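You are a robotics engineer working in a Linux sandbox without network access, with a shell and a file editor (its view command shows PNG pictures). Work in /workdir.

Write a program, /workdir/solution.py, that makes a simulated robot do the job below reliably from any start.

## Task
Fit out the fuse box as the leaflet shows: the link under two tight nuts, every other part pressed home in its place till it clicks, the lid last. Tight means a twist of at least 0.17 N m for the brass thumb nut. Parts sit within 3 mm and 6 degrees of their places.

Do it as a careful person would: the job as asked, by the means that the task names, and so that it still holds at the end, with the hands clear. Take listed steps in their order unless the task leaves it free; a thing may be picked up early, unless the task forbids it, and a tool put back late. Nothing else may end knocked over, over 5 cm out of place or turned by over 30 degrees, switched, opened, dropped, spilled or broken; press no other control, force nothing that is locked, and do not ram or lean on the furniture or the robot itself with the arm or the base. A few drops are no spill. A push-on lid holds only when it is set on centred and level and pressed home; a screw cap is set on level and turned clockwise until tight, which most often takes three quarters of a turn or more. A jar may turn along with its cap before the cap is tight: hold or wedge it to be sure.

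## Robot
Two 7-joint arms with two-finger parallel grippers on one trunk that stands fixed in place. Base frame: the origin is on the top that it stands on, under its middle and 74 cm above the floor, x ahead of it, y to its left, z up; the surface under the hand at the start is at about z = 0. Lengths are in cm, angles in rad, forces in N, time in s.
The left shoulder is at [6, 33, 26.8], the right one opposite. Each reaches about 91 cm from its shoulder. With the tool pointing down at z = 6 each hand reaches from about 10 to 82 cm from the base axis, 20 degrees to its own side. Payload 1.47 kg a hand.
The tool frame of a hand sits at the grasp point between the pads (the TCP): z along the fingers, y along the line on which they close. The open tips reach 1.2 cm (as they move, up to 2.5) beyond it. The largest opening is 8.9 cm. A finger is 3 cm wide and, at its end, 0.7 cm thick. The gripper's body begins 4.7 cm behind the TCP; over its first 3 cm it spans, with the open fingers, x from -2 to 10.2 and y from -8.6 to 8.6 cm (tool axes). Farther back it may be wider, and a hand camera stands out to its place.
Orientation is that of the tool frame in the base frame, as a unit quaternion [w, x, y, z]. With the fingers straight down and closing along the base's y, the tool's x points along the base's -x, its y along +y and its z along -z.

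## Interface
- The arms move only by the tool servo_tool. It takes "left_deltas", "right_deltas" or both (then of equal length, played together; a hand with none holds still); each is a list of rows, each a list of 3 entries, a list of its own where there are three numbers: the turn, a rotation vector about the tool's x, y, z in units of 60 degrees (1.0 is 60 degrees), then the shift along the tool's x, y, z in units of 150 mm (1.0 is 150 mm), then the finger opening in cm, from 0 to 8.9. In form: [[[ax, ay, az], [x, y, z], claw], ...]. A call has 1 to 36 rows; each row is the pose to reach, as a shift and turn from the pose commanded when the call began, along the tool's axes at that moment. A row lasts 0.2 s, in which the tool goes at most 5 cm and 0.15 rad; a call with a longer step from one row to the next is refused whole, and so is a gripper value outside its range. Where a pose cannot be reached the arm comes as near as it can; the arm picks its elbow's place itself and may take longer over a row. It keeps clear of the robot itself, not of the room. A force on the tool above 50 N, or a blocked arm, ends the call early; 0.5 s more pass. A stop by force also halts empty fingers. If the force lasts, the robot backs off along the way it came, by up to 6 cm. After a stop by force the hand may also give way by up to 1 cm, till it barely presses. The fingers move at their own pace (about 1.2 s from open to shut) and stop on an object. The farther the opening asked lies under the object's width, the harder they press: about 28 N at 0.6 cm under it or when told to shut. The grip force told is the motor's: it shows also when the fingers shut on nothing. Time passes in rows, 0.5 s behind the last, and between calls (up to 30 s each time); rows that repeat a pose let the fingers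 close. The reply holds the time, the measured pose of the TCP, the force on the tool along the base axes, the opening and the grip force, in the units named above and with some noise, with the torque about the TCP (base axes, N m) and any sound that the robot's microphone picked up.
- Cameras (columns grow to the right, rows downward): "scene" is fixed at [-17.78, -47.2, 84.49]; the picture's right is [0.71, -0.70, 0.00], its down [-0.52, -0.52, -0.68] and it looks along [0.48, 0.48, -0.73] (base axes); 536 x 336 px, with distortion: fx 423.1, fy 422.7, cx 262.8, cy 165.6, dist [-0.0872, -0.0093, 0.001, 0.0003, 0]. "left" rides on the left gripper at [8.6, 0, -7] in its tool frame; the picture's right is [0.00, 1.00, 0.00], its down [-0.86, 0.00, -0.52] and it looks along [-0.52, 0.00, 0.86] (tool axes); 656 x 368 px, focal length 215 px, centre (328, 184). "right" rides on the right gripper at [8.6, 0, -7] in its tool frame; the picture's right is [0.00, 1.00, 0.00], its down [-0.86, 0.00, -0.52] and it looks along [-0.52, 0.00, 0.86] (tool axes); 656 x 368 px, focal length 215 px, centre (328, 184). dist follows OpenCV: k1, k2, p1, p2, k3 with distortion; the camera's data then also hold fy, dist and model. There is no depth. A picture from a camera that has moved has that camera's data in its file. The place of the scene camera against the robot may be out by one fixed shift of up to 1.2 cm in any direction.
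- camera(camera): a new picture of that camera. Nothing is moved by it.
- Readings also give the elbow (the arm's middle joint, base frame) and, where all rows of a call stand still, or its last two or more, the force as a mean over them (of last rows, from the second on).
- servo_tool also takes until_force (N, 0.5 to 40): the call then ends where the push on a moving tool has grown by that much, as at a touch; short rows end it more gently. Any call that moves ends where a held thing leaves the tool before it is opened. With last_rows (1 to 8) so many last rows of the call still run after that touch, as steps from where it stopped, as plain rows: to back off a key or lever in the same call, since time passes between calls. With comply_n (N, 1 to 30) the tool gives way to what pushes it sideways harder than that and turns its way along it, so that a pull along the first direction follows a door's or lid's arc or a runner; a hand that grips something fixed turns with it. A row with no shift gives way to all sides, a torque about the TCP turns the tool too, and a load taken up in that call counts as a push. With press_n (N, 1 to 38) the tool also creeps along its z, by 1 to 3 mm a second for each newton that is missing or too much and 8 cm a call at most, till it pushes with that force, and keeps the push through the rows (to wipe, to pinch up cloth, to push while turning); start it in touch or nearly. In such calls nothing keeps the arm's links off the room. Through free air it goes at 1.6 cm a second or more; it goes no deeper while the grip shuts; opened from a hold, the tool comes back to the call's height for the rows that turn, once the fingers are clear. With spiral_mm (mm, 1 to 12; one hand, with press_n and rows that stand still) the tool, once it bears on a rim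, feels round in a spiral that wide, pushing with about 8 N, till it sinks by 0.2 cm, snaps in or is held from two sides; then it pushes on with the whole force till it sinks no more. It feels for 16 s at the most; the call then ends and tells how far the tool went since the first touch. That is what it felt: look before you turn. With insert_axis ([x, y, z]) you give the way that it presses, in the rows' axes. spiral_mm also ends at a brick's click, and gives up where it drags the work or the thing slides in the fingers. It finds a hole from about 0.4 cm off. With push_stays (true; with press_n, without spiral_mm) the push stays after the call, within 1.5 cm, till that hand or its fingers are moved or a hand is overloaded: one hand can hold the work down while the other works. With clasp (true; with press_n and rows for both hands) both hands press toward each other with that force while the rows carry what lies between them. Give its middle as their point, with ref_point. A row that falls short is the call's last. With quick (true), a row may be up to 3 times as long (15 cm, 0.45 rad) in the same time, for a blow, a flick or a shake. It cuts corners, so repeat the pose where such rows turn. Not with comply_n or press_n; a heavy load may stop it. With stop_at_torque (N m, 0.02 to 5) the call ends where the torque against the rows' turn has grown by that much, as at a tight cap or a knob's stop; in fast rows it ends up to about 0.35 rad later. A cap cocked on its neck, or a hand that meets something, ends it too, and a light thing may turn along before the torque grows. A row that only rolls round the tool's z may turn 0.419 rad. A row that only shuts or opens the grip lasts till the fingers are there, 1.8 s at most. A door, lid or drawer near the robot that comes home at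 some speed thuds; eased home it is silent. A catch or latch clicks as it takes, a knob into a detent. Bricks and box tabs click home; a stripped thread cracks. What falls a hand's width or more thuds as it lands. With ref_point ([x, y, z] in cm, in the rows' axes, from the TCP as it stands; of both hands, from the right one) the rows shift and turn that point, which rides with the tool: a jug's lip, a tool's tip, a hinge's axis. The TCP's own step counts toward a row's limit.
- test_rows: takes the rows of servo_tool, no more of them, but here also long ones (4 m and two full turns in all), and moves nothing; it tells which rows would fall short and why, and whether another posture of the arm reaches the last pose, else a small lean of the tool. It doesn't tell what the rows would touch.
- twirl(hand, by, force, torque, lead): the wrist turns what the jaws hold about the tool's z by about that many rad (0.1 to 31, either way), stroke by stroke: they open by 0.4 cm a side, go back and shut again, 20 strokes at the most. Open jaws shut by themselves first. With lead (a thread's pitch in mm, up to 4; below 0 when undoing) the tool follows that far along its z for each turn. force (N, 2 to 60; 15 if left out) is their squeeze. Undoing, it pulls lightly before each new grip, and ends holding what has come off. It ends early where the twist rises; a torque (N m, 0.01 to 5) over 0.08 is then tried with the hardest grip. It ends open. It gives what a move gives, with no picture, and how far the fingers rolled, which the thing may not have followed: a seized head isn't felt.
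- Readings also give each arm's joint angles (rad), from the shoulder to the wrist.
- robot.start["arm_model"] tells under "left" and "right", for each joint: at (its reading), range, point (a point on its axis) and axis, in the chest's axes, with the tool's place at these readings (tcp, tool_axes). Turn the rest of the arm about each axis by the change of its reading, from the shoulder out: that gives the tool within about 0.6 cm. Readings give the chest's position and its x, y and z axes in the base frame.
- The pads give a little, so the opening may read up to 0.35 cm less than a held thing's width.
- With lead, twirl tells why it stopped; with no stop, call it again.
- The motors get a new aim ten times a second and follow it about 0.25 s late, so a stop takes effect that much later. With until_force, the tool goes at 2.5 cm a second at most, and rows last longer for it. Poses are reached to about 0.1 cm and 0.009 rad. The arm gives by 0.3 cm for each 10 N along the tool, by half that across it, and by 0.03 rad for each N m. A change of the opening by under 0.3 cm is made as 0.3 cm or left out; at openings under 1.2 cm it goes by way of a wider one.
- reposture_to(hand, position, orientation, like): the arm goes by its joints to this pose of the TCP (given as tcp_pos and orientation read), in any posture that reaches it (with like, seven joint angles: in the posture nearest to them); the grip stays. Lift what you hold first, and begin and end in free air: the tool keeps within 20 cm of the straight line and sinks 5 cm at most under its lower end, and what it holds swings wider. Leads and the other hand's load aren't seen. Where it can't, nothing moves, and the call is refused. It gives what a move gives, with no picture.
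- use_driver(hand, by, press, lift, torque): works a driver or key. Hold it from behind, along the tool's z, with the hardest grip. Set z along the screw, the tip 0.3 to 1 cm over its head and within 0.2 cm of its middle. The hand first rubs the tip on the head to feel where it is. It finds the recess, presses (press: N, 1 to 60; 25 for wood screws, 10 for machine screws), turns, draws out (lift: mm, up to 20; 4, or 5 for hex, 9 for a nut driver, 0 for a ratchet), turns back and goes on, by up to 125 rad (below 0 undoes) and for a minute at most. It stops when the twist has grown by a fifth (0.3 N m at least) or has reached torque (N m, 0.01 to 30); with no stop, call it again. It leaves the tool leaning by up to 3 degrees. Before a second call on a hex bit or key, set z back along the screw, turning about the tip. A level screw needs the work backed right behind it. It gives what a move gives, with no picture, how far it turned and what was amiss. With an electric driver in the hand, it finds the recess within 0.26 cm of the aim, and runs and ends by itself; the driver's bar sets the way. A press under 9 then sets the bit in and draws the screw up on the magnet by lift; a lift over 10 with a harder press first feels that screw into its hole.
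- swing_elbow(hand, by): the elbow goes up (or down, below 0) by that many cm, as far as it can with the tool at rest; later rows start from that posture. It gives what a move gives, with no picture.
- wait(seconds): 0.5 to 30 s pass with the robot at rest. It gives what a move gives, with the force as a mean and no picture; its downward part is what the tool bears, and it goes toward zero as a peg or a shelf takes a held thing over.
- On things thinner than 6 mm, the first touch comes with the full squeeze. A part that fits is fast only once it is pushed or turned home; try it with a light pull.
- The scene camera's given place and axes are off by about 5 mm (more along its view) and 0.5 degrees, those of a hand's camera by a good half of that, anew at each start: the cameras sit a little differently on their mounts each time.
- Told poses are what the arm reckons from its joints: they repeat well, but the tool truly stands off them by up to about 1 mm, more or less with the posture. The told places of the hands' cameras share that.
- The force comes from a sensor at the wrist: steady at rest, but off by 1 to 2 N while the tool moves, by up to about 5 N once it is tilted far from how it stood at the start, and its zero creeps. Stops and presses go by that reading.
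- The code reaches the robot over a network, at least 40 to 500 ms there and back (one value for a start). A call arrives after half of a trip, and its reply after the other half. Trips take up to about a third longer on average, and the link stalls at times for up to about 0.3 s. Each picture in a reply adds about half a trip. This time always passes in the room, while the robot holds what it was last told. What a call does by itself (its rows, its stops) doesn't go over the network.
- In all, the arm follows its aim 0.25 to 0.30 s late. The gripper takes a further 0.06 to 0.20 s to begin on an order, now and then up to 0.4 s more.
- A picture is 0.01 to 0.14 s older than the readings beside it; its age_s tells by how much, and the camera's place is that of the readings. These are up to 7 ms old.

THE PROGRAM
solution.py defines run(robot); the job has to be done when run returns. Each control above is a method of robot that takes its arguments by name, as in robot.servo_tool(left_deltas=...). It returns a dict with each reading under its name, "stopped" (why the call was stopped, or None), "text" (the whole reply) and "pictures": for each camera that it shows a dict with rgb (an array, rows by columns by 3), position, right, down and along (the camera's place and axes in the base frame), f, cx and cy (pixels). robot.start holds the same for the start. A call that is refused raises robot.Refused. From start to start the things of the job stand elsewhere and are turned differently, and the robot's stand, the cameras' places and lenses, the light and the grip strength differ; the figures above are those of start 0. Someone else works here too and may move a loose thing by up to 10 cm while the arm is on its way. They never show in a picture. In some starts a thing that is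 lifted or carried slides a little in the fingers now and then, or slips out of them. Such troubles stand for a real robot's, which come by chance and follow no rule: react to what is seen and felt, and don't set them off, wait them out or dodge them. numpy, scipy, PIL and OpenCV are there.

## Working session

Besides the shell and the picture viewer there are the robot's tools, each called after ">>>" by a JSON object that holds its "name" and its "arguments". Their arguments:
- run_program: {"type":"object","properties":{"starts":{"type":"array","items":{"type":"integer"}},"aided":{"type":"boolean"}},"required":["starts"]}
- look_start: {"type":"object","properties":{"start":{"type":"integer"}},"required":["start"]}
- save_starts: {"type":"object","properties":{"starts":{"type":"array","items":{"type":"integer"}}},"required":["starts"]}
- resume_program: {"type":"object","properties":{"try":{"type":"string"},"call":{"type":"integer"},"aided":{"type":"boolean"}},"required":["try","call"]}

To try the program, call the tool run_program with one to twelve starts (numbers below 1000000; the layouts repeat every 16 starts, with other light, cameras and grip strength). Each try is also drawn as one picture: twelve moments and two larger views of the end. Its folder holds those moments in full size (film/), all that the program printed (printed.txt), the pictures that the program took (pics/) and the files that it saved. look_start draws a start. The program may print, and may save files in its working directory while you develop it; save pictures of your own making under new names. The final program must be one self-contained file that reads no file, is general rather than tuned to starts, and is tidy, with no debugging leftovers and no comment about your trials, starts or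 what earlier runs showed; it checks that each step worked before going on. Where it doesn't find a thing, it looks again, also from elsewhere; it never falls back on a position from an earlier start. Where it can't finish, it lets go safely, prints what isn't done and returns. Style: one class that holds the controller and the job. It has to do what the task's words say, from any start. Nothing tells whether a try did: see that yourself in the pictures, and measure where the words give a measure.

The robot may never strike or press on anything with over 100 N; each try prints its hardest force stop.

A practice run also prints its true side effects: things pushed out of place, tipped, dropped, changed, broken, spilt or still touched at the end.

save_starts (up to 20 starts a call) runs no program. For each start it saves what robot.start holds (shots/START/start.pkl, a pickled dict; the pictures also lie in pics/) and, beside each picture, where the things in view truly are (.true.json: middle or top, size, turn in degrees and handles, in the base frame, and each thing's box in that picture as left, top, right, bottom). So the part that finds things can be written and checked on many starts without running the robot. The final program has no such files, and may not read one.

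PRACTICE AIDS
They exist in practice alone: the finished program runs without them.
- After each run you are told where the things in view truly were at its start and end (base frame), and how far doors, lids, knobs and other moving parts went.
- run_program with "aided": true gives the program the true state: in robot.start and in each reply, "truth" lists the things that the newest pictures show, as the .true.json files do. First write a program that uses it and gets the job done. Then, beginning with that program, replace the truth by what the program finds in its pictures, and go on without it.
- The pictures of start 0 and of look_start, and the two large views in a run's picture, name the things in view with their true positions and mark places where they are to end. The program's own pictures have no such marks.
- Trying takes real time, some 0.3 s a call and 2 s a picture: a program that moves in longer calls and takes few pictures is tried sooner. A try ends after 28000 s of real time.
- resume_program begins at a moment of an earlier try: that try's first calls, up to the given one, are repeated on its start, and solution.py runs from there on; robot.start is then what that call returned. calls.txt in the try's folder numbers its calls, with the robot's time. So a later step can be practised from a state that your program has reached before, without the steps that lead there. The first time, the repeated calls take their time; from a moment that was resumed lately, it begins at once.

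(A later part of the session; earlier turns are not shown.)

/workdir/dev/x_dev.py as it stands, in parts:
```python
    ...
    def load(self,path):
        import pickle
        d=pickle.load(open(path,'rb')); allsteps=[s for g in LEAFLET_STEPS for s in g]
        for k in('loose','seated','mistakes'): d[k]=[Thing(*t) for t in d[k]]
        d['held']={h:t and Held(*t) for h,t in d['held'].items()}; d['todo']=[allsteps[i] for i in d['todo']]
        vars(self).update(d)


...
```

```bash
cd /workdir && sed -n 1,250p src/g_work.py
```

```text
    # ---- picking up

    def plan_grasp(self, thing, step=None, hands=HANDS, near=None, without=()):
        """The best grasp of a thing for a step (without one: only to move it), or None.

        A grasp near to a given tool pose is preferred, and those that have failed are shunned.
        """
        if thing.kind == "nut" and thing.pose[2, 2] > 0:
            thing.pose = thing.pose @ shift(z=2 * thing.shape.middle[2]) @ turn(X, 180)
        if thing.kind == "flasher" and thing.pose[2, 2] < -0.9:
            thing.pose = axes(thing.pose[:3, 2], self.box[:3, 0], thing.pose[:3, 3])
        solids, best = self.obstacles(thing, *without), None
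        bulks = {hand: self.parked_bulk(OTHER[hand]) for hand in hands}
        setting = {hand: self.best_seat(hand, step, top_grip(thing.shape))[0] if step else np.inf for hand in HANDS}
        for grasp in grasps(thing, solids):
            if best is not None and grasp.cost + 0.3 > best.cost:
                break
            for hand in hands:
                onward = {"set": setting[hand], "pass": setting[OTHER[hand]], "move": 0.0}[grasp.use]
                cost = grasp.cost + min(onward, MOVING) + abs(thing.middle[1] - 33 * SIDE[hand]) / 60
                cost += sum(0.5 * within(grasp.tool, tool, 3.0, 180) + 3 * within(grasp.tool, tool, 1.5, 10)
                            for failed, tool in self.failed_grasps if failed == hand)
                cost += 0.7 * (near is not None and not within(grasp.tool, near, 3.0, 25.0))
                for back in (0, 7):
                    if cost < (best.cost if best else np.inf):
                        angles = self.posture(hand, grasp.tool @ shift(z=-back))
                        things, own = (-1, -1) if angles is None else self.arm_room(
                            hand, angles, body_spheres(grasp.opening), solids, bulks[hand])
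                        cost += np.inf if things < 0.2 or own < 0.3 else 1.5 * max(0.0, 2.5 - own) + strain(angles)
                if cost < (best.cost if best else np.inf):
                    use = grasp.use if onward < MOVING else "move"
                    best = SimpleNamespace(**{**vars(grasp), "cost": cost, "hand": hand, "use": use})
        return best

    def best_grasp(self, things, step=None):
        """The cheapest grasp of any of the things, with that thing; None if there is none."""
        plans = [(self.plan_grasp(thing, step), thing) for thing in things]
        return min((plan for plan in plans if plan[0]), key=lambda plan: plan[0].cost, default=None)

    def on_box(self, thing):
        x, y, z = place(inverse(self.box), thing.middle)
        return abs(x) < 8 and abs(y) < 11 and z > 3.3

    def fetch(self, step):
        """Pick up a thing for a step, or else make room for that; what has fallen onto the box goes first."""
        things = ([thing for thing in self.loose if self.on_box(thing)][:1]
                  or [thing for thing in self.loose if thing.kind == step.kind])
        step = step if things[0].kind == step.kind else None
        plan = self.best_grasp(things, step)
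        if plan:
            return self.pick(*plan, step)
        near = [other for other in self.loose if other is not things[0]
                and clearance(things[0].middle[None], moved([other.shape.hull], other.pose))[0] < 4.5]
        plan = near and self.plan_grasp(things[0], without=near) and self.best_grasp(near)
        return self.pick(*plan) if plan else self.drag(things[0])

    def pick(self, grasp, thing, step=None):
        """Take a thing after a close look."""
        hand = grasp.hand
        self.park(OTHER[hand])
        self.failed_grasps.append((hand, grasp.tool))
        self.grip(hand, WIDE if thing.kind == "lid" else grasp.opening)
        view = self.view_of(hand, thing.middle, 27 if thing.kind == "lid" else 16,
                            heading(grasp.tool) + np.array([90, -90, 135, -135, 180, 55, -55]))
        views = [view] if view else []
        for _ in range(3):
            hover = grasp.tool @ shift(z=-7)
            self.travel(hand, hover)
            views = views[-2:] + [self.picture(hand)]
            self.failed_grasps.pop()
            thing = self.review(thing, views)
            grasp = self.plan_grasp(thing, step, [hand], grasp.tool)
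            if grasp is None:
                raise Setback(f"the {hand} hand can't grip the {thing.kind}")
            self.failed_grasps.append((hand, grasp.tool))
            if within(grasp.tool @ shift(z=-7), hover, 3.0, 25.0):
                break
        self.note("grasp", thing.kind, hand, grasp.use, grasp.cost, grasp.opening, grasp.tool[:3, 3], grasp.tool[:3, 2])
        self.claw[hand] = grasp.opening
        self.travel(hand, grasp.tool @ shift(z=-7))
        self.move(hand, grasp.tool @ shift(z=-3.2), 2.0, until_force=12)
        self.move(hand, grasp.tool, 0.5, until_force=7)
        planned = top_grip(thing.shape) if thing.kind == "nut" and grasp.use == "set" else grasp.grip
        self.take(hand, thing, planned, grasp.width, grasp.use)
        self.loose.remove(thing)
        self.follow(hand, line(grasp.tool, shift(z=2) @ grasp.tool, 0.7) + line(shift(z=2) @ grasp.tool, hover, 3.0))
        self.failed_grasps.pop()

    def take(self, hand, thing, grip, width, use):
        """Close the fingers on a thing; the pads centre and square it."""
        self.grip(hand, max(0.0, width - 1.2))
        self.note("closed", self.opening(hand), self.force(hand), self.readings[hand + "_gripper_force"])
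        if abs(self.opening(hand) - width) > 0.35:
            raise Setback(f"the {thing.kind} isn't between the pads of the {hand} hand")
        miss = place(inverse(self.tool(hand)), thing.middle) - place(inverse(grip), thing.shape.middle)
        self.held[hand] = Held(thing.kind, shift(*miss * (1, 0, 1)) @ inverse(grip), self.opening(hand), use)

    def let_go(self, hand, slack, back):
        """Open the fingers a little and draw back along them."""
        self.held[hand] = None
        self.grip(hand, min(WIDE, self.opening(hand) + slack))
        self.glide(hand, self.tool(hand) @ shift(z=-back), 1.5)

    def plan_drag(self, thing):
        """The hand, its pose on a thing's top and the shift that draws the thing farthest into the open."""
        body = place(thing.pose, thing.shape.solids[0].corners)
        top = np.r_[body.mean(0)[:2], body[:, 2].max()]
        cloud = place(thing.pose, thing.shape.faces[:, :3])
        cloud = cloud[cloud[:, 2] > min(cloud[:, 2].min() + 0.7, body[:, 2].mean())]
        solids = self.obstacles(thing)
        taller = ROBOT_SOLIDS + [solid for solid in solids if solid.corners[:, 2].max() > cloud[:, 2].min()]
        least, ways = min(0.0, clearance(cloud, taller).min()) - 0.15, []
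        for angle in range(0, 360, 15):
            for way in np.outer(np.arange(0.5, 7.1, 0.5), turn(Z, angle)[:3, 0]):
                if clearance(cloud + way, taller).min() < least:
                    break
                if np.linalg.norm(way) > 1.2:
                    room = min(4.0, clearance((body.mean(0) + way)[None], taller)[0])
                    ways.append((0.1 * np.linalg.norm(way) - room, way))
        for (_, way), hand, yaw, pitch in itertools.product(
                sorted(ways, key=first)[:20], sorted(HANDS, key=lambda hand: hand != nearest_hand(top)),
                range(0, 360, 30), (0, 25, -25)):
            tool = upright(top, yaw, pitch) @ shift(np.sign(pitch) * PAD, 0, -tip_reach(0.0))
            if all(hand_room(shift(*share * way) @ tool, (0.0,), solids) > 0.05 for share in np.linspace(0, 1, 5)) and all(
                    self.reach(hand, end, -0.3, self.parked_bulk(OTHER[hand])) is not None
                    for end in (shift(z=6) @ tool, shift(*way) @ shift(z=1) @ tool)):
                return hand, tool, way
        raise Setback(f"the {thing.kind} lies where it can't be got at")

    def drag(self, thing):
        """Draw a thing that can't be gripped into the open, with the shut fingers resting on it."""
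        self.last_seen = thing.middle
        try:
            hand, tool, way = self.plan_drag(thing)
            self.note("drag", thing.kind, thing.middle, hand, way, tool[:3, 2])
            self.park(OTHER[hand])
            self.grip(hand, 0.0)
            self.travel(hand, shift(z=6) @ tool)
        finally:
            self.loose.remove(thing)
        self.move(hand, shift(z=1.2) @ tool, 2.0, until_force=8)
        self.glide(hand, shift(z=-0.8) @ tool, 0.2, until_force=3)
        self.glide(hand, shift(z=-0.15) @ self.tool(hand))
        self.glide(hand, shift(*way) @ self.commanded(hand), 0.4, until_force=10)
        self.note("dragged", self.tool(hand)[:3, 3] - tool[:3, 3], self.force(hand), self.readings["stopped"])
        self.last_seen = self.tool(hand)[:3, 3]
        self.move(hand, shift(z=5) @ self.tool(hand))

    def put_aside(self, hand):
        """Lay what a hand holds on a free spot; if it couldn't be used as it would stand there, tip it over."""
        held, solids = self.held[hand], self.obstacles() + ROBOT_SOLIDS
        rest = levelled(held.shape, DOWN @ held.pose)
        tipped = (rest[2, 2] < -0.5) != (held.kind in STANDING)
        if tipped:
            rest = turn(rest[:3, 0] if abs(rest[2, 2]) > 0.5 else unit(np.cross(rest[:3, 2], -Z)), 58) @ rest
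        fingers = carried(rest @ inverse(held.pose), hand_spheres(round(min(WIDE, held.width + 1.2), 1)))
        lowest = min(place(rest, held.shape.corners)[:, 2].min() + 0.2, (fingers[:, 2] - fingers[:, 3]).min() - 0.08)
        rest = shift(*-place(rest, held.shape.middle)[:2], -lowest) @ rest
        spots = level_grid(shift(32, self.box[1, 3], 0.4), 18, 40, 2.0).reshape(-1, 3)
        room = clearance(spots, solids) - np.linalg.norm(held.shape.size[:2]) / 2
        costs = (np.hypot(spots[:, 0] - 22, spots[:, 1]) + 12 * np.maximum(0, 4.5 - room)
                 + 5 * np.maximum(0, 27 - np.hypot(spots[:, 0] - 6, np.abs(spots[:, 1]) - 33)))
        bulk = self.parked_bulk(OTHER[hand])
        for spot, yaw in itertools.product(spots[np.argsort(costs)[:40]], range(0, 360, 45)):
            frame = shift(*spot[:2]) @ turn(Z, yaw) @ rest
            tool = frame @ inverse(held.pose)
            postures = (self.reach(hand, shift(z=up) @ tool, margin, bulk) for up, margin in ((0.5, 0.2), (7, 1.0)))
            if all(angles is not None and strain(angles) < 0.5 for angles in postures):
                break
        else:
            raise Setback(f"there is no free spot for the {held.kind}")
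        self.note("aside", held.kind, spot, yaw, tipped)
        self.park(OTHER[hand])
        self.travel(hand, shift(z=7) @ tool)
        self.move(hand, shift(z=1.2) @ tool, 2.0)
        self.glide(hand, tool, 0.25, until_force=4)
        if tipped:
            self.last_seen = spot
        else:
            self.loose.append(Thing(held.kind, frame))
        self.let_go(hand, 1.2, 6)

    # ---- passing a part to the other hand

    def meeting(self, giver):
        """Where the hands can meet: the part's pose, and the taking hand's grip on it."""
        taker, held = OTHER[giver], self.held[giver]
        grip = inverse(held.pose)
        turns = taking_spins(held.shape, grip, self.opening(giver) + 0.1) or (0, 180)
        inward = axes(grip[:3, 2] + Z, Z - grip[:3, 2])
        spots = [(x, y, z) for z in (10, 13, 17) for x in (21, 25) for y in (0, 6, -6)]
        bulks = {hand: self.parked_bulk(OTHER[hand]) for hand in HANDS}
        for spot, tilt, lean, spin in itertools.product(spots, (30, 45), (0, 15, -15), turns):
            frame = shift(*spot) @ turn(Y, tilt) @ turn(X, lean) @ axes(-Z, Y * SIDE[giver]) @ inverse(inward)
            take = top_grip(held.shape, spin)
            postures = (self.reach(hand, frame @ tool @ shift(z=-back), 2.0, bulks[hand])
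                        for hand, tool in ((giver, grip), (taker, take)) for back in (0, 9))
            if all(angles is not None and strain(angles) < 0.2 for angles in postures):
                return frame, take
        raise Setback(f"the hands can't meet to pass the {held.kind}")

    def hand_over(self, giver):
        taker, held = OTHER[giver], self.held[giver]
        self.park(taker)
        frame, grip = self.meeting(giver)
        self.travel(giver, frame @ inverse(held.pose))
        self.grip(taker, hold_width(held.shape) + 1.3)
        self.travel(taker, frame @ grip @ shift(z=-9))
        self.measure_held(giver, self.picture(taker))
        if gap(frame, self.tool(giver) @ held.pose)[1] > 20:
            raise Setback(f"the {held.kind} sits turned in the {giver} hand")
        frame = self.tool(giver) @ held.pose
        self.move(taker, frame @ grip @ shift(z=-2.5), 2.0)
        self.move(taker, frame @ grip, 0.5, until_force=6)
        self.take(taker, Thing(held.kind, frame), grip, hold_width(held.shape), "set")
        self.let_go(giver, 1.2, 6)

    # ---- setting parts in

    def best_seat(self, hand, step, grip):
        """The cost for a hand of setting in a part with that grip, and the seat turned the better way round."""
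        options, bulk = [(np.inf, None)], self.parked_bulk(OTHER[hand])
        for spin in (0, 180):
            seat = self.box @ step.seat @ turn(Z, spin)
            postures = [self.reach(hand, shift(z=up) @ seat @ grip, -9, bulk) for up in (0, 5)]
            if all(angles is not None for angles in postures):
                options.append((strain(postures[0]) + abs(postures[0][6]) / 10, seat))
        return min(options, key=first)

    def hover_over(self, hand, step, height):
        """Bring the held part over its place; gives its seat, turned as it will go in."""
        held = self.held[hand]
        seat = self.best_seat(hand, step, inverse(held.pose))[1]
        if seat is None:
            raise Setback(f"the {hand} hand can't reach the place of the {held.kind}")
        self.park(OTHER[hand])
        self.travel(hand, shift(z=height) @ seat @ inverse(held.pose))
        self.measure_held(hand, self.side_view(hand))
        return seat

    def height(self, hand, seat):
        """How far the held part stands over its seat."""
        return (self.tool(hand) @ self.held[hand].pose)[2, 3] - seat[2, 3]

    def lower(self, hand, seat, height, force, step=0.2):
        self.glide(hand, shift(z=height) @ seat @ inverse(self.held[hand].pose), step, until_force=force)
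        self.note("lower", force, self.height(hand, seat), self.force(hand), self.readings.get("heard"), str(self.readings["stopped"])[:17])
        return self.height(hand, seat)

    def press(self, hand, force, rows=8, **options):
```

```bash
cd /workdir && sed -n 250,500p src/g_work.py; cat dev/x_dev.py dev/x_run.py
```

```text
    def press(self, hand, force, rows=8, **options):
        """Push straight down with a force; the hand gives way to the sides, so that pins don't jam."""
        self.aim[hand] = None
        self.stand(hand, rows, press_n=force, insert_axis=(-self.tool(hand)[2, :3]).tolist(),
                   **(options or {"comply_n": 1.5}))
        self.note("press", force, options, self.tool(hand)[:3, 3], self.force(hand), self.readings.get("heard"))

    def ease_off(self, hand):
        self.press(hand, 1, 6, comply_n=1)

    def feel_for_hole(self, hand, seat, height, force):
        """Start anew from over the seat and feel round for the opening; gives the height that the part gets to."""
        self.ease_off(hand)
        self.move(hand, shift(z=0.6) @ self.tool(hand))
        self.lower(hand, seat, height + 0.6, 6)
        self.lower(hand, seat, height - 0.4, 3)
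        self.press(hand, force, 2, spiral_mm=5)
        self.note("spiral", self.height(hand, seat), self.readings["stopped"])
        return self.height(hand, seat)

    def plug_in(self, hand, step):
        """Find the socket with the part's pins, and push the part home till it clicks."""
        seat = self.hover_over(hand, step, 5.0 if step.kind == "lid" else 3.0)
        self.clicked = False
        self.lower(hand, seat, 1.8, 6, 0.7)
        self.lower(hand, seat, 0.6, 5)
        height = self.height(hand, seat)
        if height < 1.6:
            self.press(hand, 14, 6)
            height = self.height(hand, seat)
        self.note("gate", height)
        if height > 1.6 or height > 0.78 and self.feel_for_hole(hand, seat, 1.1, 12) > 0.8:
            self.ease_off(hand)
            self.last_seen = seat[:3, 3]
            raise Setback(f"the {step.kind} doesn't go into its place")
        if not self.clicked:
            self.press(hand, 28)
        self.ease_off(hand)
        self.note("pressed", self.height(hand, seat), self.clicked)
        self.let_go(hand, 0.7, 4)
        if not self.clicked:
            self.push_home(hand, step, seat)

    def push_home(self, hand, step, seat):
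        """Push on the top of a part that stands in its socket, with the fingers shut."""
        top = axes(-Z, self.tool(hand)[:3, 0], seat[:3, 3] + tip_reach(0.0) * Z)
        self.last_seen = seat[:3, 3]
        self.grip(hand, 0.0)
        self.move(hand, shift(z=1.5) @ top)
        self.glide(hand, top, 0.2, until_force=5)
        self.press(hand, 36, 12)
        self.note("pushed", self.tool(hand)[2, 3] - top[2, 3], self.clicked)
        self.glide(hand, shift(z=5) @ self.tool(hand))
        if not self.clicked:
            raise Setback(f"the {step.kind} didn't click home")

    def slip_on(self, hand, step, rest):
        """Lower a part over the studs till it rests at that height over its seat; gives the seat."""
        seat = self.hover_over(hand, step, 3.3)
        self.lower(hand, seat, 2.1, 5, 0.7)
        if self.lower(hand, seat, rest - 0.6, 4) > rest + 0.3:
            height = self.feel_for_hole(hand, seat, self.height(hand, seat), 6)
            self.ease_off(hand)
            if height > rest + 0.3:
                raise Setback(f"the {step.kind} doesn't slip onto its stud")
        return seat

    def lay_link(self, hand, step):
        self.slip_on(hand, step, 0.0)
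        self.let_go(hand, 0.8, 5)

    def screw_on(self, hand, step):
        """Slip a nut onto its stud and spin it down for as long as it stands over the link's body."""
        seat = self.slip_on(hand, step, 0.65)
        self.held[hand], self.threaded[step] = None, hand
        self.grip(hand, NUT + 0.8)
        self.move(hand, shift(*seat[:2, 3], seat[2, 3] + 2.55) @ axes(-Z, self.tool(hand)[:3, 0]), 0.5)
        self.aim[hand] = None
        self.call("twirl", hand=hand, by=14.5, force=15)
        self.note("twirl", self.tool(hand)[:3, 3], self.opening(hand), self.readings["text"][-60:])
        self.claw[hand] = NUT + 0.9
        self.move(hand, shift(z=2.5) @ self.tool(hand))

    def turning_cost(self, hand, tool):
        """How awkward it is for a hand to swing to and fro about an upright tool pose."""
        postures = [self.reach(hand, tool @ turn(Z, angle), -9, self.parked_bulk(OTHER[hand])) for angle in (SWING, -SWING)]
        return sum(9.0 if angles is None else abs(angles[6]) for angles in postures)

    def tighten(self, hand, step):
        """Turn a nut home in short strokes, with the pads set off so that they miss the link's body."""
        top = (self.box @ step.seat)[:3, 3]
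        away = unit(top - place(self.box, (*np.mean(STUDS, axis=0), top[2])))
        frames = [axes(-Z, sign * away, away + tip_reach(NUT) * Z) for sign in (1, -1)]
        start = min(frames, key=lambda frame: self.turning_cost(hand, shift(*top) @ frame))

        def at(angle, height=-1.0):
            return shift(*top) @ turn(Z, angle) @ shift(z=height) @ start

        def twist():
            """The torque on the hand about the stud."""
            return self.readings[hand + "_moment"][2] + np.cross(self.tool(hand)[:3, 3] - top, self.force(hand))[2] / 100

        def centre():
            """Shut pads stand evenly about the stud, which tells where it truly is."""
            tool = self.tool(hand)
            top[:] += 0.4 * tool[:3, 1] * (tool[:3, 1] @ (tool[:3, 3] - top))

        def stroke(swing, **options):
            """Grip anew and turn from that angle to its opposite; tells whether the turn ran to its end."""
            now = np.degrees(rotation_vector(self.commanded(hand) @ inverse(start))[2])
            path = [self.commanded(hand)] + [at(angle) for angle in np.linspace(now, swing, 10)[1:]] + [at(swing)]
            if not self.follow(hand, path, [NUT + 0.8] * 10 + [NUT - 1.2]) or self.opening(hand) > NUT + 0.3:
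                raise Setback("the fingers don't close on the nut")
            if self.opening(hand) < NUT - 0.5:
                del self.threaded[step]
                self.last_seen = top
                raise Setback("the nut isn't on its stud")
            centre()
            return self.follow(hand, [at(angle) for angle in np.linspace(swing, -swing, 12)[1:]], **options)

        def holds():
            """Whether the nut stands up to short, firm strokes."""
            for least in (0.1, 0.15, TIGHT):
                stroke(12)
                self.note("firm", twist() - zero, self.force(hand), self.opening(hand), top - (self.box @ step.seat)[:3, 3])
                if twist() - zero < least:
                    return False
            return True

        self.park(OTHER[hand])
        self.claw[hand] = NUT + 0.9
        self.travel(hand, at(0, 4.0))
        self.move(hand, at(0, 1.8))
        self.move(hand, at(0), 0.4, until_force=6)
        self.stand(hand, 4)
        zero = twist()
        for count in range(45):
            free = stroke(SWING, stop_at_torque=0.17)
            self.note("stroke", free, twist() - zero, self.force(hand), self.opening(hand), top - (self.box @ step.seat)[:3, 3])
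            if free and twist() - zero < 0.12:
                centre()
            elif holds():
                break
        else:
            raise Setback("the nut doesn't get tight")
        self.grip(hand, NUT + 0.8)
        self.move(hand, at(0, 1.2))
        self.grip(hand, 0.0)
        self.glide(hand, at(0, -0.5), 0.15, until_force=4)
        proud = self.tool(hand)[2, 3] - tip_reach(0.0) - top[2]
        self.note("top", count, proud)
        self.move(hand, at(0, 5.0))
        if proud > 0.18:
            raise Setback("the nut has jammed above the link")

    # ---- the steps in their order

    def advance(self, step):
        """Make the next move toward a step; tells whether the step is done."""
        hand = next((hand for hand in HANDS if self.held[hand]), None)
        if step in self.threaded:
            self.tighten(self.threaded[step], step)
            return True
        if hand is None:
            if self.last_seen is not None or not any(thing.kind == step.kind for thing in self.loose):
                self.search(step.kind, self.setbacks)
            self.fetch(step)
        elif self.held[hand].use == "move" or self.held[hand].kind != step.kind or self.held[hand].setbacks > 1:
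            self.put_aside(hand)
        elif self.held[hand].use == "pass":
            self.hand_over(hand)
        elif step.kind == "nut":
            self.screw_on(hand, step)
        else:
            (self.lay_link if step.kind == "link" else self.plug_in)(hand, step)
            return True
        return False

    def recover(self):
        """After a setback, draw the empty hands back from things and lift what is held."""
        for hand in sorted(HANDS, key=lambda hand: self.held[hand] is not None):
            self.aim[hand] = None
            tool = self.tool(hand)
            low = room_left(carried(tool, self.load_spheres(hand)), self.obstacles() + [TABLE]) < 3
            if self.held[hand]:
                self.held[hand].setbacks += 1
                if low:
                    self.glide(hand, shift(z=4) @ tool, 1.0)
            elif low or gap(tool, self.tool(OTHER[hand]))[0] < 8:
                self.grip(hand, min(WIDE, self.opening(hand) + 0.8 * (self.opening(hand) > self.claw[hand] + 0.2)))
                self.glide(hand, tool @ shift(z=-6), 1.5)

    def try_to(self, action, *arguments):
        """The result of an action; None after a setback, from which the hands have then drawn back."""
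        try:
            return action(*arguments)
        except Setback as setback:
            print(f"Setback: {setback}.")
            self.note("SETBACK", setback)
            self.setbacks += 1
            with contextlib.suppress(Setback):
                self.recover()
        return None

    def fit(self, step):
        """Do one step of the leaflet, unless setbacks keep coming."""
        self.setbacks = 0
        for _ in range(36):
            if self.try_to(self.advance, step):
                self.seated.append(Thing(step.kind, self.box @ step.seat))
                self.todo.remove(step)
                self.last_seen = None
                self.save()
                return
            if self.setbacks > 9:
                return

    def finish(self):
        """Lay down what is still held, take the hands away and tell what isn't done."""
        for hand in HANDS * 3:
            if self.held[hand]:
                self.try_to(self.put_aside, hand)
        for hand in HANDS * 2:
            self.try_to(self.park, hand)
        print("Not done: " + ", ".join(step.kind for step in self.todo) + "." if self.todo else "All is fitted.")

    def run(self):
        if any(self.try_to(self.survey) for _ in range(3)):
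            self.save()
            self.work()
        self.finish()

    def work(self):
        """Go through the leaflet; a step that fails gets a second turn at the end of its group."""
        for group in LEAFLET_STEPS:
            for step in group * 2:
                if step in self.todo:
                    self.fit(step)
            if any(step in self.todo for step in group):
                return
    def note(self, *items):
        import numpy as np
        np.set_printoptions(precision=2,suppress=True,linewidth=200)
        f=lambda x: f'{x:.2f}' if isinstance(x,float) else str(np.array(x)) if isinstance(x,tuple) and x and isinstance(x[0],float) else str(x)
        print(f'[{self.robot.count} t{self.readings.get("time",0):.0f}]',*map(f,items),file=self.log,flush=True)

    def dump(self, name, *items):
        import pickle
        def slim(x):
            if isinstance(x,list): return [slim(y) for y in x]
            if isinstance(x,Thing): return (x.kind,x.pose)
            if hasattr(x,'rgb'): return {k:v for k,v in vars(x).items() if k not in('tone','open','maps')}|{'white':self.white[x.hand]}
            return x
        pickle.dump(slim(list(items)),open(f'{name}_{self.robot.count:04d}.pkl','wb'))

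    def save(self):
        import pickle
        d={k:v for k,v in vars(self).items() if k not in('robot','log','readings','picture','threaded')}
        for k in('loose','seated','mistakes'): d[k]=[(t.kind,t.pose,t.merit) for t in d[k]]
        d['held']={h:t and (t.kind,t.pose,t.width,t.use) for h,t in d['held'].items()}
        allsteps=[s for g in LEAFLET_STEPS for s in g]; d['todo']=[i for i,s in enumerate(allsteps) if any(s is t for t in d['todo'])]
        pickle.dump(d,open(f'state_{self.robot.count:04d}.pkl','wb'))

    def load(self,path):
        import pickle
        d=pickle.load(open(path,'rb')); allsteps=[s for g in LEAFLET_STEPS for s in g]
        for k in('loose','seated','mistakes'): d[k]=[Thing(*t) for t in d[k]]
        d['held']={h:t and Held(*t) for h,t in d['held'].items()}; d['todo']=[allsteps[i] for i in d['todo']]
        vars(self).update(d)


class Counting:
    def __init__(s,robot,count=0):
        s.r=robot; s.Refused=robot.Refused; s.start=robot.start; s.count=count; s.truth=[]; s.cf=open('calls.pkl','wb')
    def near(s,T,tool=None,p=None):
        t=min(s.truth,key=lambda t:np.linalg.norm(np.array(t['centre'])-T[:3,3]),default=None)
        if tool is not None: return t and ('err',((p-t['centre'])@tool[:3,:3]).round(2).tolist(),t['tilt'])
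        return t and (t['name'],t['centre'],t['yaw'],t['tilt'])
    def __getattr__(s,n):
        def f(**k):
            try: r=getattr(s.r,n)(**k)
            except s.Refused as e:
                s.job.note('REFUSED',n,str(e)[:200],k.get('hand'),k.get('position')); raise
            s.count+=1
            import pickle; pickle.dump((s.count,n,k,{a:b for a,b in r.items() if a not in('pictures','truth')},dict(s.job.aim),dict(s.job.bias)),s.cf); s.cf.flush()
            if 'truth' in r and n=='camera': s.truth=r['truth']
            if r.get('stopped') and not('as was asked' in r['stopped'] or 'amount asked' in r['stopped']): s.job.note('STOPPED',n,r['stopped'])
            return r
        return f


def dev_job(robot,state=None):
    import pickle
    R=Counting(robot,int(state[-8:-4]) if state else 0)
    if state: R.start={**pickle.load(open('/workdir/shots/0/start.pkl','rb')),**robot.start}
    j=FuseBoxJob(R); j.log=open('log.txt','w'); R.job=j
    plain=j.picture; vf=open('views.pkl','wb')
    def picture(hand):
        v=plain(hand); v.n=R.count
        pickle.dump({k:x for k,x in vars(v).items() if k not in('tone','open','maps','rgb')}|{'white':j.white[hand],'truth':R.truth},vf); vf.flush()
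        return v
    j.picture=picture
    if state: j.load(state)
    return j


def run(robot):
    dev_job(robot).run()
```

```bash
cd /workdir && cat lg cl; for s in 33 34; do echo == $s; W=150 ./lg 027 $s | grep -v -e stroke -e STOPPED | head -60; done
```

```text
#!/usr/bin/env bash
# ./lg RUN START [from] [to] : condensed log
grep -v "lower 6\|closed\| press \|lower 5" runs/$1_start$2/log.txt | sed 's/reposture_to it found no way there; nothing moved//; s/\(\.[0-9]\)[0-9]\{4,\}/\1/g; s/  */ /g; s/; the commanded pose.*//' | awk -v a=${3:-0} -v b=${4:-99999} '{n=substr($1,2)+0; if(n>=a&&n<=b)print}' | uniq | cut -c1-${W:-150}
#!/usr/bin/env bash
# ./cl RUN START a b : calls in detail
cd /workdir; ./py dev/cl.py "$@"
== 33
[57 t125] survey [24.99 7.98 0.02] missing []
[63 t171] review link link 0.22 0.23 [ 3.9 19.68 0.81] [ 0. 0. -1.]
[63 t171] grasp link left set 6.84 2.90 [ 4.11 19.02 3.3 ] [-0.12 0.39 -0.91]
[74 t194] held link 72.26 62.38 [0.22 0.92] [0.07 0. 0.06] [-0. -1.41 0. ] ('err', [0.07, -0.02, 0.03], 0)
[76 t200] lower 4 0.02 [ 0.1 -0.4 0.6] None stopped in row 13
[86 t241] review nut nut 0.16 0.24 [19.73 40.96 0.74] [-0. 0. -1.]
[86 t241] grasp nut left move 8.00 3.44 [19.67 40.9 3.01] [-0.28 -0.3 -0.91]
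[91 t257] aside nut [34. 27.98 0.4 ] 0 False
[104 t288] review nut nut 0.17 0.16 [34. 28.06 0.74] [-0. -0. -1.]
[104 t288] grasp nut left set 0.19 3.44 [34. 28.06 3.07] [ 0. 0. -1.]
[112 t307] held nut 23.37 18.36 [0.22 1. ] [-0.66 0.06 0.61] [-0. -7.38 -0. ] ('err', [-0.71, 0.02, 0.63], 0)
[114 t311] lower 4 0.64 [ 0.1 -0.2 1.3] None stopped in row 10
[117 t317] twirl [25.39 0.66 8.92] 0.00 0.0
stopped: the jaws are shut, and hold nothing
[123 t329] SETBACK the nut isn't on its stud
[139 t367] review nut nut 0.24 0.22 [29.72 -0.45 4.51] [ 0.03 1. -0.08]
[139 t367] grasp nut right move 7.36 3.44 [30.4 -0.15 6.89] [-0. 0. -1.]
[144 t379] aside nut [36. 27.98 0.4 ] 270 True
[164 t436] review nut nut 0.18 0.19 [35.63 27.07 0.74] [ 0. 0. -1.]
[164 t436] grasp nut left set 0.20 3.44 [35.63 27.07 3.07] [-0. 0. -1.]
[172 t452] held nut 21.14 16.55 [0.21 1. ] [-0.84 0.07 0.83] [ 0. -6.52 0. ] ('err', [-0.92, 0.06, 0.84], 0)
[174 t457] lower 4 0.05 [ 1. -0.1 1. ] None None
[177 t462] twirl [25.4 0.63 8.91] 0.00 0.0
stopped: the jaws are shut, and hold nothing
[181 t468] SETBACK the left hand didn't get to its place: stopped in row 8 (left hand): the force on the tool changed by as much as was asked
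[186 t476] SETBACK the left hand didn't get to its place: stopped in row 8 (left hand): the force on the tool changed by as much as was asked
[191 t484] SETBACK the left hand didn't get to its place: stopped in row 7 (left hand): the force on the tool changed by as much as was asked
[196 t491] SETBACK the left hand didn't get to its place: stopped in row 7 (left hand): the force on the tool changed by as much as was asked
[203 t504] SETBACK the nut isn't on its stud
[219 t540] review nut nut 0.29 0.18 [27.22 -0.61 4.39] [-0.02 0.01 -1. ]
[221 t548] review nut nut 0.32 0.37 [27.26 -0.64 4.4 ] [-0.04 -0.07 -1. ]
[221 t548] grasp nut right move 7.95 3.42 [28.22 -0.9 6.9 ] [ 0. 0. -1.]
[226 t562] aside nut [34. 27.98 0.4 ] 0 False
[239 t596] review nut nut 0.20 0.19 [34.01 28.03 0.74] [-0. 0. -1.]
[239 t596] grasp nut left set 0.19 3.44 [34.01 28.03 3.07] [-0. 0. -1.]
[247 t614] held nut 21.50 17.28 [0.21 1. ] [-0.74 0.11 0.72] [-0. -8.62 -0. ] ('err', [-0.81, 0.08, 0.76], 0)
[249 t619] lower 4 0.22 [ 3.2 -0.4 0.7] None stopped in row 11
[252 t625] twirl [25.36 0.6 8.93] 0.00 0.0
stopped: the jaws are shut, and hold nothing
[258 t637] SETBACK the nut isn't on its stud
[273 t683] review nut nut 0.25 0.20 [ 29.32 -17.76 0.74] [-0. -0. -1.]
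[273 t683] grasp nut right set 1.53 3.44 [ 29.32 -17.76 3.07] [ 0. 0. -1.]
[281 t701] held nut 27.68 11.70 [0.28 0.99] [-0.91 0.05 0.68] [ 0. -8.77 0. ] ('err', [-0.73, 0.05, 0.76], 1)
[283 t706] lower 4 0.56 [0.8 0.3 0.2] None stopped in row 11
[286 t712] twirl [25.42 0.65 8.95] 0.00 0.0
stopped: the jaws are shut, and hold nothing
[292 t724] SETBACK the nut isn't on its stud
[310 t768] review nut nut 0.26 0.29 [25.74 -5.79 0.74] [-0. 0. -1.]
[310 t768] grasp nut right move 6.70 3.44 [25.74 -6.54 2.62] [-0. 0. -1.]
[315 t780] aside nut [34. 27.98 0.4 ] 0 False
[329 t820] review nut nut 0.17 0.18 [33.89 28. 0.74] [ 0. -0. -1.]
[329 t820] grasp nut left set 0.19 3.44 [33.89 28. 3.07] [ 0. -0. -1.]
[337 t836] held nut 21.49 16.73 [0.21 1. ] [-0.77 0.04 0.68] [ 0. -6.95 -0. ] ('err', [-0.79, 0.01, 0.71], 0)
[339 t841] lower 4 0.59 [1.3 0.4 0.7] None stopped in row 10
[342 t847] twirl [25.46 0.63 9. ] 0.00 0.0
stopped: the jaws are shut, and hold nothing
[348 t859] SETBACK the nut isn't on its stud
[366 t897] review nut nut 0.20 0.16 [26.95 1.34 4.55] [ 0.11 0.99 -0.09]
[366 t897] grasp nut left move 7.68 3.43 [27.8 1.87 6.91] [-0. 0. -1.]
[371 t908] aside nut [36. 27.98 0.4 ] 270 True
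== 34
[51 t109] survey [34.99 13. 0.02] missing []
[57 t150] review link link 0.21 0.21 [41.25 33.68 0.81] [-0. 0. -1.]
[57 t150] grasp link left set 0.09 2.90 [41.25 33.68 2.91] [-0. 0. -1.]
[68 t170] held link 46.32 40.29 [0.17 0.83] [ 0.05 -0.02 0.04] [-0. -0.19 0. ] ('err', [0.02, 0.05, 0.07], 0)
[70 t176] lower 4 -0.04 [ 0.2 -0.2 0.1] None stopped in row 13
[80 t200] review nut nut 0.17 0.16 [24.77 56.38 0.74] [ 0. 0. -1.]
[80 t200] grasp nut left set 0.46 3.44 [24.77 56.38 3.07] [-0. 0. -1.]
[91 t223] held nut 20.67 16.74 [0.17 0.91] [-0.31 0.03 0.15] [ -0. -11.48 -0. ] ('err', [-0.35, 0.11, 0.19], 0)
[93 t227] lower 4 1.18 [0. 0.3 0.1] None stopped in row 7 
[97 t233] lower 3 1.16 [-0.2 0.1 0.4] None stopped in row 6 
[98 t239] spiral 0.32 stopped in row 2 (left hand): it sank and bears again, or is held from two sides
[102 t294] twirl [35.37 5.62 8.74] 3.41 .0, 0.0], [0.0, 0.0, 1.0]]
fingers rolled: 14.504
[155 t475] firm -0.05 [-0.6 -1.3 0.1] 2.24 [-0.02 -0.08 0. ]
[159 t488] firm -0.03 [-0.5 -0.8 -0.5] 2.24 [-0.03 -0.08 0. ]
[163 t500] firm 0.02 [ 0.3 -2. -0.1] 2.24 [-0.02 -0.08 0. ]
[167 t512] firm 0.04 [ 0.5 -1.4 -0.1] 2.29 [-0.02 -0.09 0. ]
[171 t525] firm 0.06 [-0.2 -0.5 0.1] 2.29 [-0.02 -0.09 0. ]
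[175 t538] firm 0.01 [-0.2 -1.5 -0.5] 2.29 [-0.03 -0.09 0. ]
[179 t551] firm 0.08 [ 0.4 -0.7 -0.6] 2.29 [-0.03 -0.09 0. ]
[183 t564] firm 0.05 [ 0.1 -1.8 -1. ] 2.29 [-0.03 -0.09 0. ]
[187 t577] firm 0.10 [ 0. -1.4 0. ] 2.29 [-0.03 -0.09 0. ]
[189 t584] firm 0.06 [ 0.2 -2.2 -0.9] 2.29 [-0.02 -0.09 0. ]
[193 t597] firm 0.05 [ 0.3 1.3 -0.9] 2.29 [-0.02 -0.09 0. ]
[197 t611] firm 0.09 [0.6 2.3 0.1] 2.29 [-0.02 -0.1 0. ]
[201 t624] firm 0.09 [-0.9 -0.3 0.2] 2.29 [-0.02 -0.09 0. ]
[205 t637] firm -0.01 [-0.1 0.5 -0.4] 2.29 [-0.03 -0.09 0. ]
[209 t651] firm 0.08 [-0.2 0.2 -0.1] 2.29 [-0.03 -0.09 0. ]
[213 t665] firm 0.12 [ 0.2 2.2 -0.3] 2.29 [-0.03 -0.09 0. ]
[215 t672] firm 0.14 [-0.4 0.8 -0.6] 2.29 [-0.03 -0.09 0. ]
[219 t684] firm 0.08 [ 0.2 0.4 -0.3] 2.29 [-0.03 -0.09 0. ]
[223 t697] firm 0.15 [ 0.5 -0.7 -0.4] 2.29 [-0.03 -0.08 0. ]
[225 t704] firm 0.12 [-0.2 -0.9 0.1] 2.29 [-0.03 -0.08 0. ]
[229 t716] firm 0.16 [ 0.5 0.1 -0.8] 2.29 [-0.03 -0.08 0. ]
[231 t724] firm 0.16 [ 0. 0.5 -0.4] 2.29 [-0.03 -0.09 0. ]
[233 t730] firm 0.16 [-0.4 0.1 -0.6] 2.29 [-0.03 -0.1 0. ]
[237 t743] firm 0.14 [-0.3 0.6 -0.7] 2.29 [-0.03 -0.09 0. ]
[239 t750] firm 0.15 [-0.9 1.9 0. ] 2.29 [-0.03 -0.09 0. ]
[241 t757] firm 0.09 [ 0.5 -0.4 -0.2] 2.29 [-0.03 -0.09 0. ]
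[245 t770] firm 0.30 [ 9.2 -1.9 -0.6] 2.29 [-0.03 -0.09 0. ]
[247 t777] firm 0.15 [ 0.3 -1.1 -0.3] 2.29 [-0.03 -0.1 0. ]
[249 t784] firm 0.18 [ 0.1 -1. -0.6] 2.29 [-0.03 -0.1 0. ]
[253 t798] firm 0.17 [ 0. -0.7 -0.3] 2.29 [-0.04 -0.09 0. ]
[255 t805] firm 0.18 [ 0.5 0.4 -0.5] 2.29 [-0.03 -0.1 0. ]
[257 t812] firm 0.18 [ 0.4 -0.2 -0.2] 2.29 [-0.04 -0.08 0. ]
[261 t824] firm 0.10 [-0.7 1.2 -0.3] 2.29 [-0.03 -0.09 0. ]
[265 t836] firm 0.12 [ 0.4 -0.2 -0.7] 2.29 [-0.03 -0.1 0. ]
[267 t844] firm 0.21 [-0.1 0.5 -0.5] 2.29 [-0.03 -0.09 0. ]
[269 t851] firm 0.21 [ 0.2 -0.6 -0.3] 2.29 [-0.03 -0.09 0. ]
[273 t858] top 43 -0.01
[283 t877] review nut nut 0.20 0.14 [29.82 28.88 0.74] [ 0. -0. -1.]
[283 t877] grasp nut right set 1.13 3.44 [29.82 28.88 3.07] [ 0. 0. -1.]
[291 t892] held nut 34.31 19.69 [0.3 0.97] [-0.9 0.02 0.85] [ 0. -7.28 -0. ] ('err', [-0.89, 0.03, 0.8], 0)
[293 t900] lower 4 0.22 [0.4 0. 1.7] None stopped in row 11
[296 t924] twirl [30.43 5.62 8.69] 0.00 s rolled: 1.745
stopped: the grip shut on nothing
[303 t938] SETBACK the nut isn't on its stud
[320 t976] review nut nut 0.22 0.27 [30.02 -3.01 2.16] [ 0.02 -0.02 -1. ]
[320 t976] grasp nut right set 0.60 3.44 [29.95 -3.01 4.48] [ 0.03 -0. -1. ]
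[328 t993] held nut 26.52 14.07 [0.22 0.94] [-0.59 -0.01 0.51] [ -0. -12.53 -0. ] ('err', [-0.63, -0.06, 0.95], 178)
```

```bash
cd /workdir && cat > /tmp/n0.py <<'E'
import json,glob,collections
for s in range(16):
    seen={}
    for f in glob.glob(f'/workdir/shots/{s}/**/*.true.json',recursive=True):
        d=json.load(open(f))
        for t in (d if isinstance(d,list) else d.get('things',d)):
            if 'nut' in t['name'] or 'link' in t['name']: seen[(t['name'],tuple(t['centre']))]=t
    print(s,[(k[0][-8:],[round(v,1) for v in k[1]],t.get('tilt')) for k,t in seen.items()])
E
./py /tmp/n0.py; cat /tmp/v3.py
```

```text
0 [('per link', [18.3, 30.5, 0.8], 0), ('humb nut', [29.8, 21.4, 0.8], 0), ('humb nut', [26.3, 45.8, 0.8], 0)]
1 [('per link', [3.9, 19.7, 0.8], 0)]
2 [('per link', [41.3, 33.7, 0.8], 0), ('humb nut', [29.8, 28.8, 0.8], 0), ('humb nut', [24.8, 56.4, 0.8], 0)]
3 [('per link', [14.6, 21.2, 0.8], 0), ('humb nut', [32.6, 33.0, 0.8], 0), ('humb nut', [14.2, 29.7, 0.8], 0)]
4 [('per link', [14.1, -0.7, 0.8], 0), ('humb nut', [45.7, -1.8, 0.8], 0), ('humb nut', [17.8, -17.7, 0.8], 0)]
5 [('per link', [32.6, 27.4, 0.8], 0), ('humb nut', [21.4, 19.0, 0.8], 0), ('humb nut', [39.0, 20.1, 0.8], 0)]
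6 [('per link', [10.1, -3.7, 0.8], 0), ('humb nut', [31.6, -8.9, 0.8], 0), ('humb nut', [22.5, -3.8, 0.8], 0)]
7 [('per link', [23.8, 11.5, 0.8], 0), ('humb nut', [14.1, 56.4, 0.8], 0), ('humb nut', [8.2, 47.3, 0.8], 0)]
8 [('per link', [27.5, 29.4, 0.8], 0), ('humb nut', [33.8, 24.7, 0.8], 0)]
9 [('per link', [27.4, 53.6, 0.8], 0), ('humb nut', [18.6, 29.7, 0.8], 0), ('humb nut', [16.7, 19.8, 0.8], 0)]
10 [('per link', [19.5, 24.8, 0.8], 0), ('humb nut', [46.2, 26.1, 0.8], 0)]
11 [('per link', [26.0, 16.0, 0.8], 0), ('humb nut', [8.9, 23.9, 0.8], 0), ('humb nut', [19.4, 37.3, 0.8], 0)]
12 [('per link', [16.8, 11.4, 0.8], 0), ('humb nut', [33.1, 38.7, 0.8], 0), ('humb nut', [26.1, 47.2, 0.8], 0)]
13 [('per link', [19.4, 11.6, 0.8], 0), ('humb nut', [21.4, 17.9, 0.8], 0), ('humb nut', [38.5, 25.2, 0.8], 0)]
14 [('per link', [21.2, 51.5, 0.8], 0), ('humb nut', [48.2, 20.6, 0.8], 0), ('humb nut', [19.9, 16.8, 0.8], 0)]
15 [('humb nut', [21.9, 27.9, 0.8], 0), ('humb nut', [25.9, 47.4, 0.8], 0)]
from rv import *
np.set_printoptions(precision=2,suppress=True,linewidth=200)
D=pickle.load(open('/tmp/nuts.pkl','rb')); ims=[]; st={}; seen=[]
for run,n,merit,mid,up,vs in D:
    if any(r==run and np.linalg.norm(m-mid)<0.15 and abs(k-n)<80 for r,m,k in seen): continue
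    seen.append((run,mid,n))
    j=st.setdefault(run,state(run)); j.loose=[]
    V=[fat(d) for d in vs]
    for v in V: v.tone=v.rgb/v.white
    t=examine('nut',V,j.scenery(),mid)
    F=Fitter(t.shape,V,j.scenery(),mid); other=t.pose@shift(z=1.5)@turn(X,180)
    so=max(F.refine(other@shift(z=dz),FREE*0.3)[0] for dz in (0,-0.2)); 
    im=np.hstack([crop(v,t.middle,2.0,100) for v in V]).copy()
    cv2.putText(im,f'{t.pose[2,2]:+.1f} {t.merit:.2f}({merit:.2f}) {F.score(t.pose)-so:.0f}',(2,12),0,0.45,(255,0,0),1); ims.append(im)
while len(ims)%8: ims.append(ims[0]*0)
save('m',np.vstack([np.hstack(ims[i:i+8]) for i in range(0,len(ims),8)]))
```

```bash
cd /workdir && W=130 ./lg 027 34 320 520 | grep -v -e stroke -e STOPPED -e firm | head -40; cat /tmp/bash_jobs*/none 2>/dev/null; ls runs/027_start34 | head -30; grep -n "178\|17[0-9])" runs/027_start*/log.txt | grep held | cut -c1-170
```

```text
[320 t976] review nut nut 0.22 0.27 [30.02 -3.01 2.16] [ 0.02 -0.02 -1. ]
[320 t976] grasp nut right set 0.60 3.44 [29.95 -3.01 4.48] [ 0.03 -0. -1. ]
[328 t993] held nut 26.52 14.07 [0.22 0.94] [-0.59 -0.01 0.51] [ -0. -12.53 -0. ] ('err', [-0.63, -0.06, 0.95], 178)
[330 t1003] lower 4 0.40 [-0.4 0.3 1.1] None stopped in row 11
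[333 t1025] twirl [30.29 5.65 8.62] 0.00 s rolled: 1.745
[340 t1040] SETBACK the nut isn't on its stud
[349 t1057] drag nut [33.16 -1.02 0.67] right [ 5.8 -1.55 0. ] [ 0. 0. -1.]
[356 t1080] dragged [ 5.78 -1.51 -0.22] [-0.3 0.2 0.8] None
[373 t1111] review nut nut 0.37 0.51 [34.44 -0.58 0.74] [ 0. -0. -1.]
[373 t1111] grasp nut right move 10.27 3.44 [34.46 0.42 3.42] [ 0. -0. -1.]
[378 t1122] aside nut [14. -5. 0.4] 45 False
[391 t1156] review nut nut 0.23 0.25 [14. -4.95 0.74] [-0. -0. -1.]
[391 t1156] grasp nut right set 0.57 3.44 [14. -4.95 3.07] [ 0. 0. -1.]
[399 t1173] held nut 32.56 22.15 [0.3 0.95] [-0.88 0.03 0.74] [-0. -9.67 0. ] ('err', [-0.88, 0.0, 0.83], 0)
[401 t1184] lower 4 0.26 [0.3 0.2 0.9] None stopped in row 11
[404 t1206] twirl [30.37 5.65 8.65] 0.00 s rolled: 1.745
[411 t1220] SETBACK the nut isn't on its stud
[429 t1256] review nut nut 0.15 0.10 [26.34 -1.12 1.12] [-0.01 -1. -0. ]
[429 t1256] grasp nut right move 8.78 3.44 [25.39 -0.3 3.55] [-0. 0. -1.]
[434 t1265] SETBACK the nut has left the right hand
[451 t1297] review nut nut 0.13 0.08 [26.53 -0.89 1.12] [-0.66 0.75 -0. ]
[451 t1297] grasp nut left move 9.14 3.44 [25.55 -0.11 3.42] [ 0. 0. -1.]
[456 t1308] SETBACK the nut has left the left hand
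[472 t1336] review nut nut 0.17 0.13 [25.15 -2.51 1.12] [-0.02 -1. 0. ]
[472 t1336] grasp nut right move 9.44 3.44 [23.97 -1.58 2.75] [-0. -0. -1.]
[477 t1346] aside nut [14. -5. 0.4] 135 True
calls.pkl
calls.txt
film
film.png
held_0068.pkl
held_0091.pkl
held_0291.pkl
held_0328.pkl
held_0399.pkl
held_0547.pkl
log.txt
pics
printed.txt
solution.py
state_0051.pkl
state_0072.pkl
state_0274.pkl
views.pkl
runs/027_start33/log.txt:147:[580 t1452] held nut 18.14 7.25 [0.12 0.92] [-0.54  0.04  0.27] [-0.   15.93  0.  ] ('err', [-0.53, -0.0, 0.78], 179)
runs/027_start33/log.txt:172:[657 t1650] held nut 20.01 9.87 [0.14 0.93] [-0.57 -0.01  0.54] [-0.   22.25 -0.  ] ('err', [-0.57, -0.0, 0.9], 178)
runs/027_start34/log.txt:119:[328 t993] held nut 26.52 14.07 [0.22 0.94] [-0.59 -0.01  0.51] [ -0.   -12.53  -0.  ] ('err', [-0.63, -0.06, 0.95], 178)
runs/027_start34/log.txt:163:[547 t1517] held nut 20.71 13.55 [0.12 0.88] [-0.33 -0.04  0.01] [ 0.   -4.31  0.  ] ('err', [-0.26, 0.03, 0.36], 177)
runs/027_start36/log.txt:169:[471 t1285] held nut 25.24 10.67 [0.18 0.93] [-0.81 -0.03  0.83] [  0.   -13.42  -0.  ] ('err', [-0.91, 0.01, 1.18], 175)
runs/027_start36/log.txt:238:[896 t2239] held nut 25.21 12.52 [0.17 0.95] [-0.71 -0.05  0.68] [ 0.   -9.81  0.  ] ('err', [-0.73, 0.08, 1.02], 177)
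```

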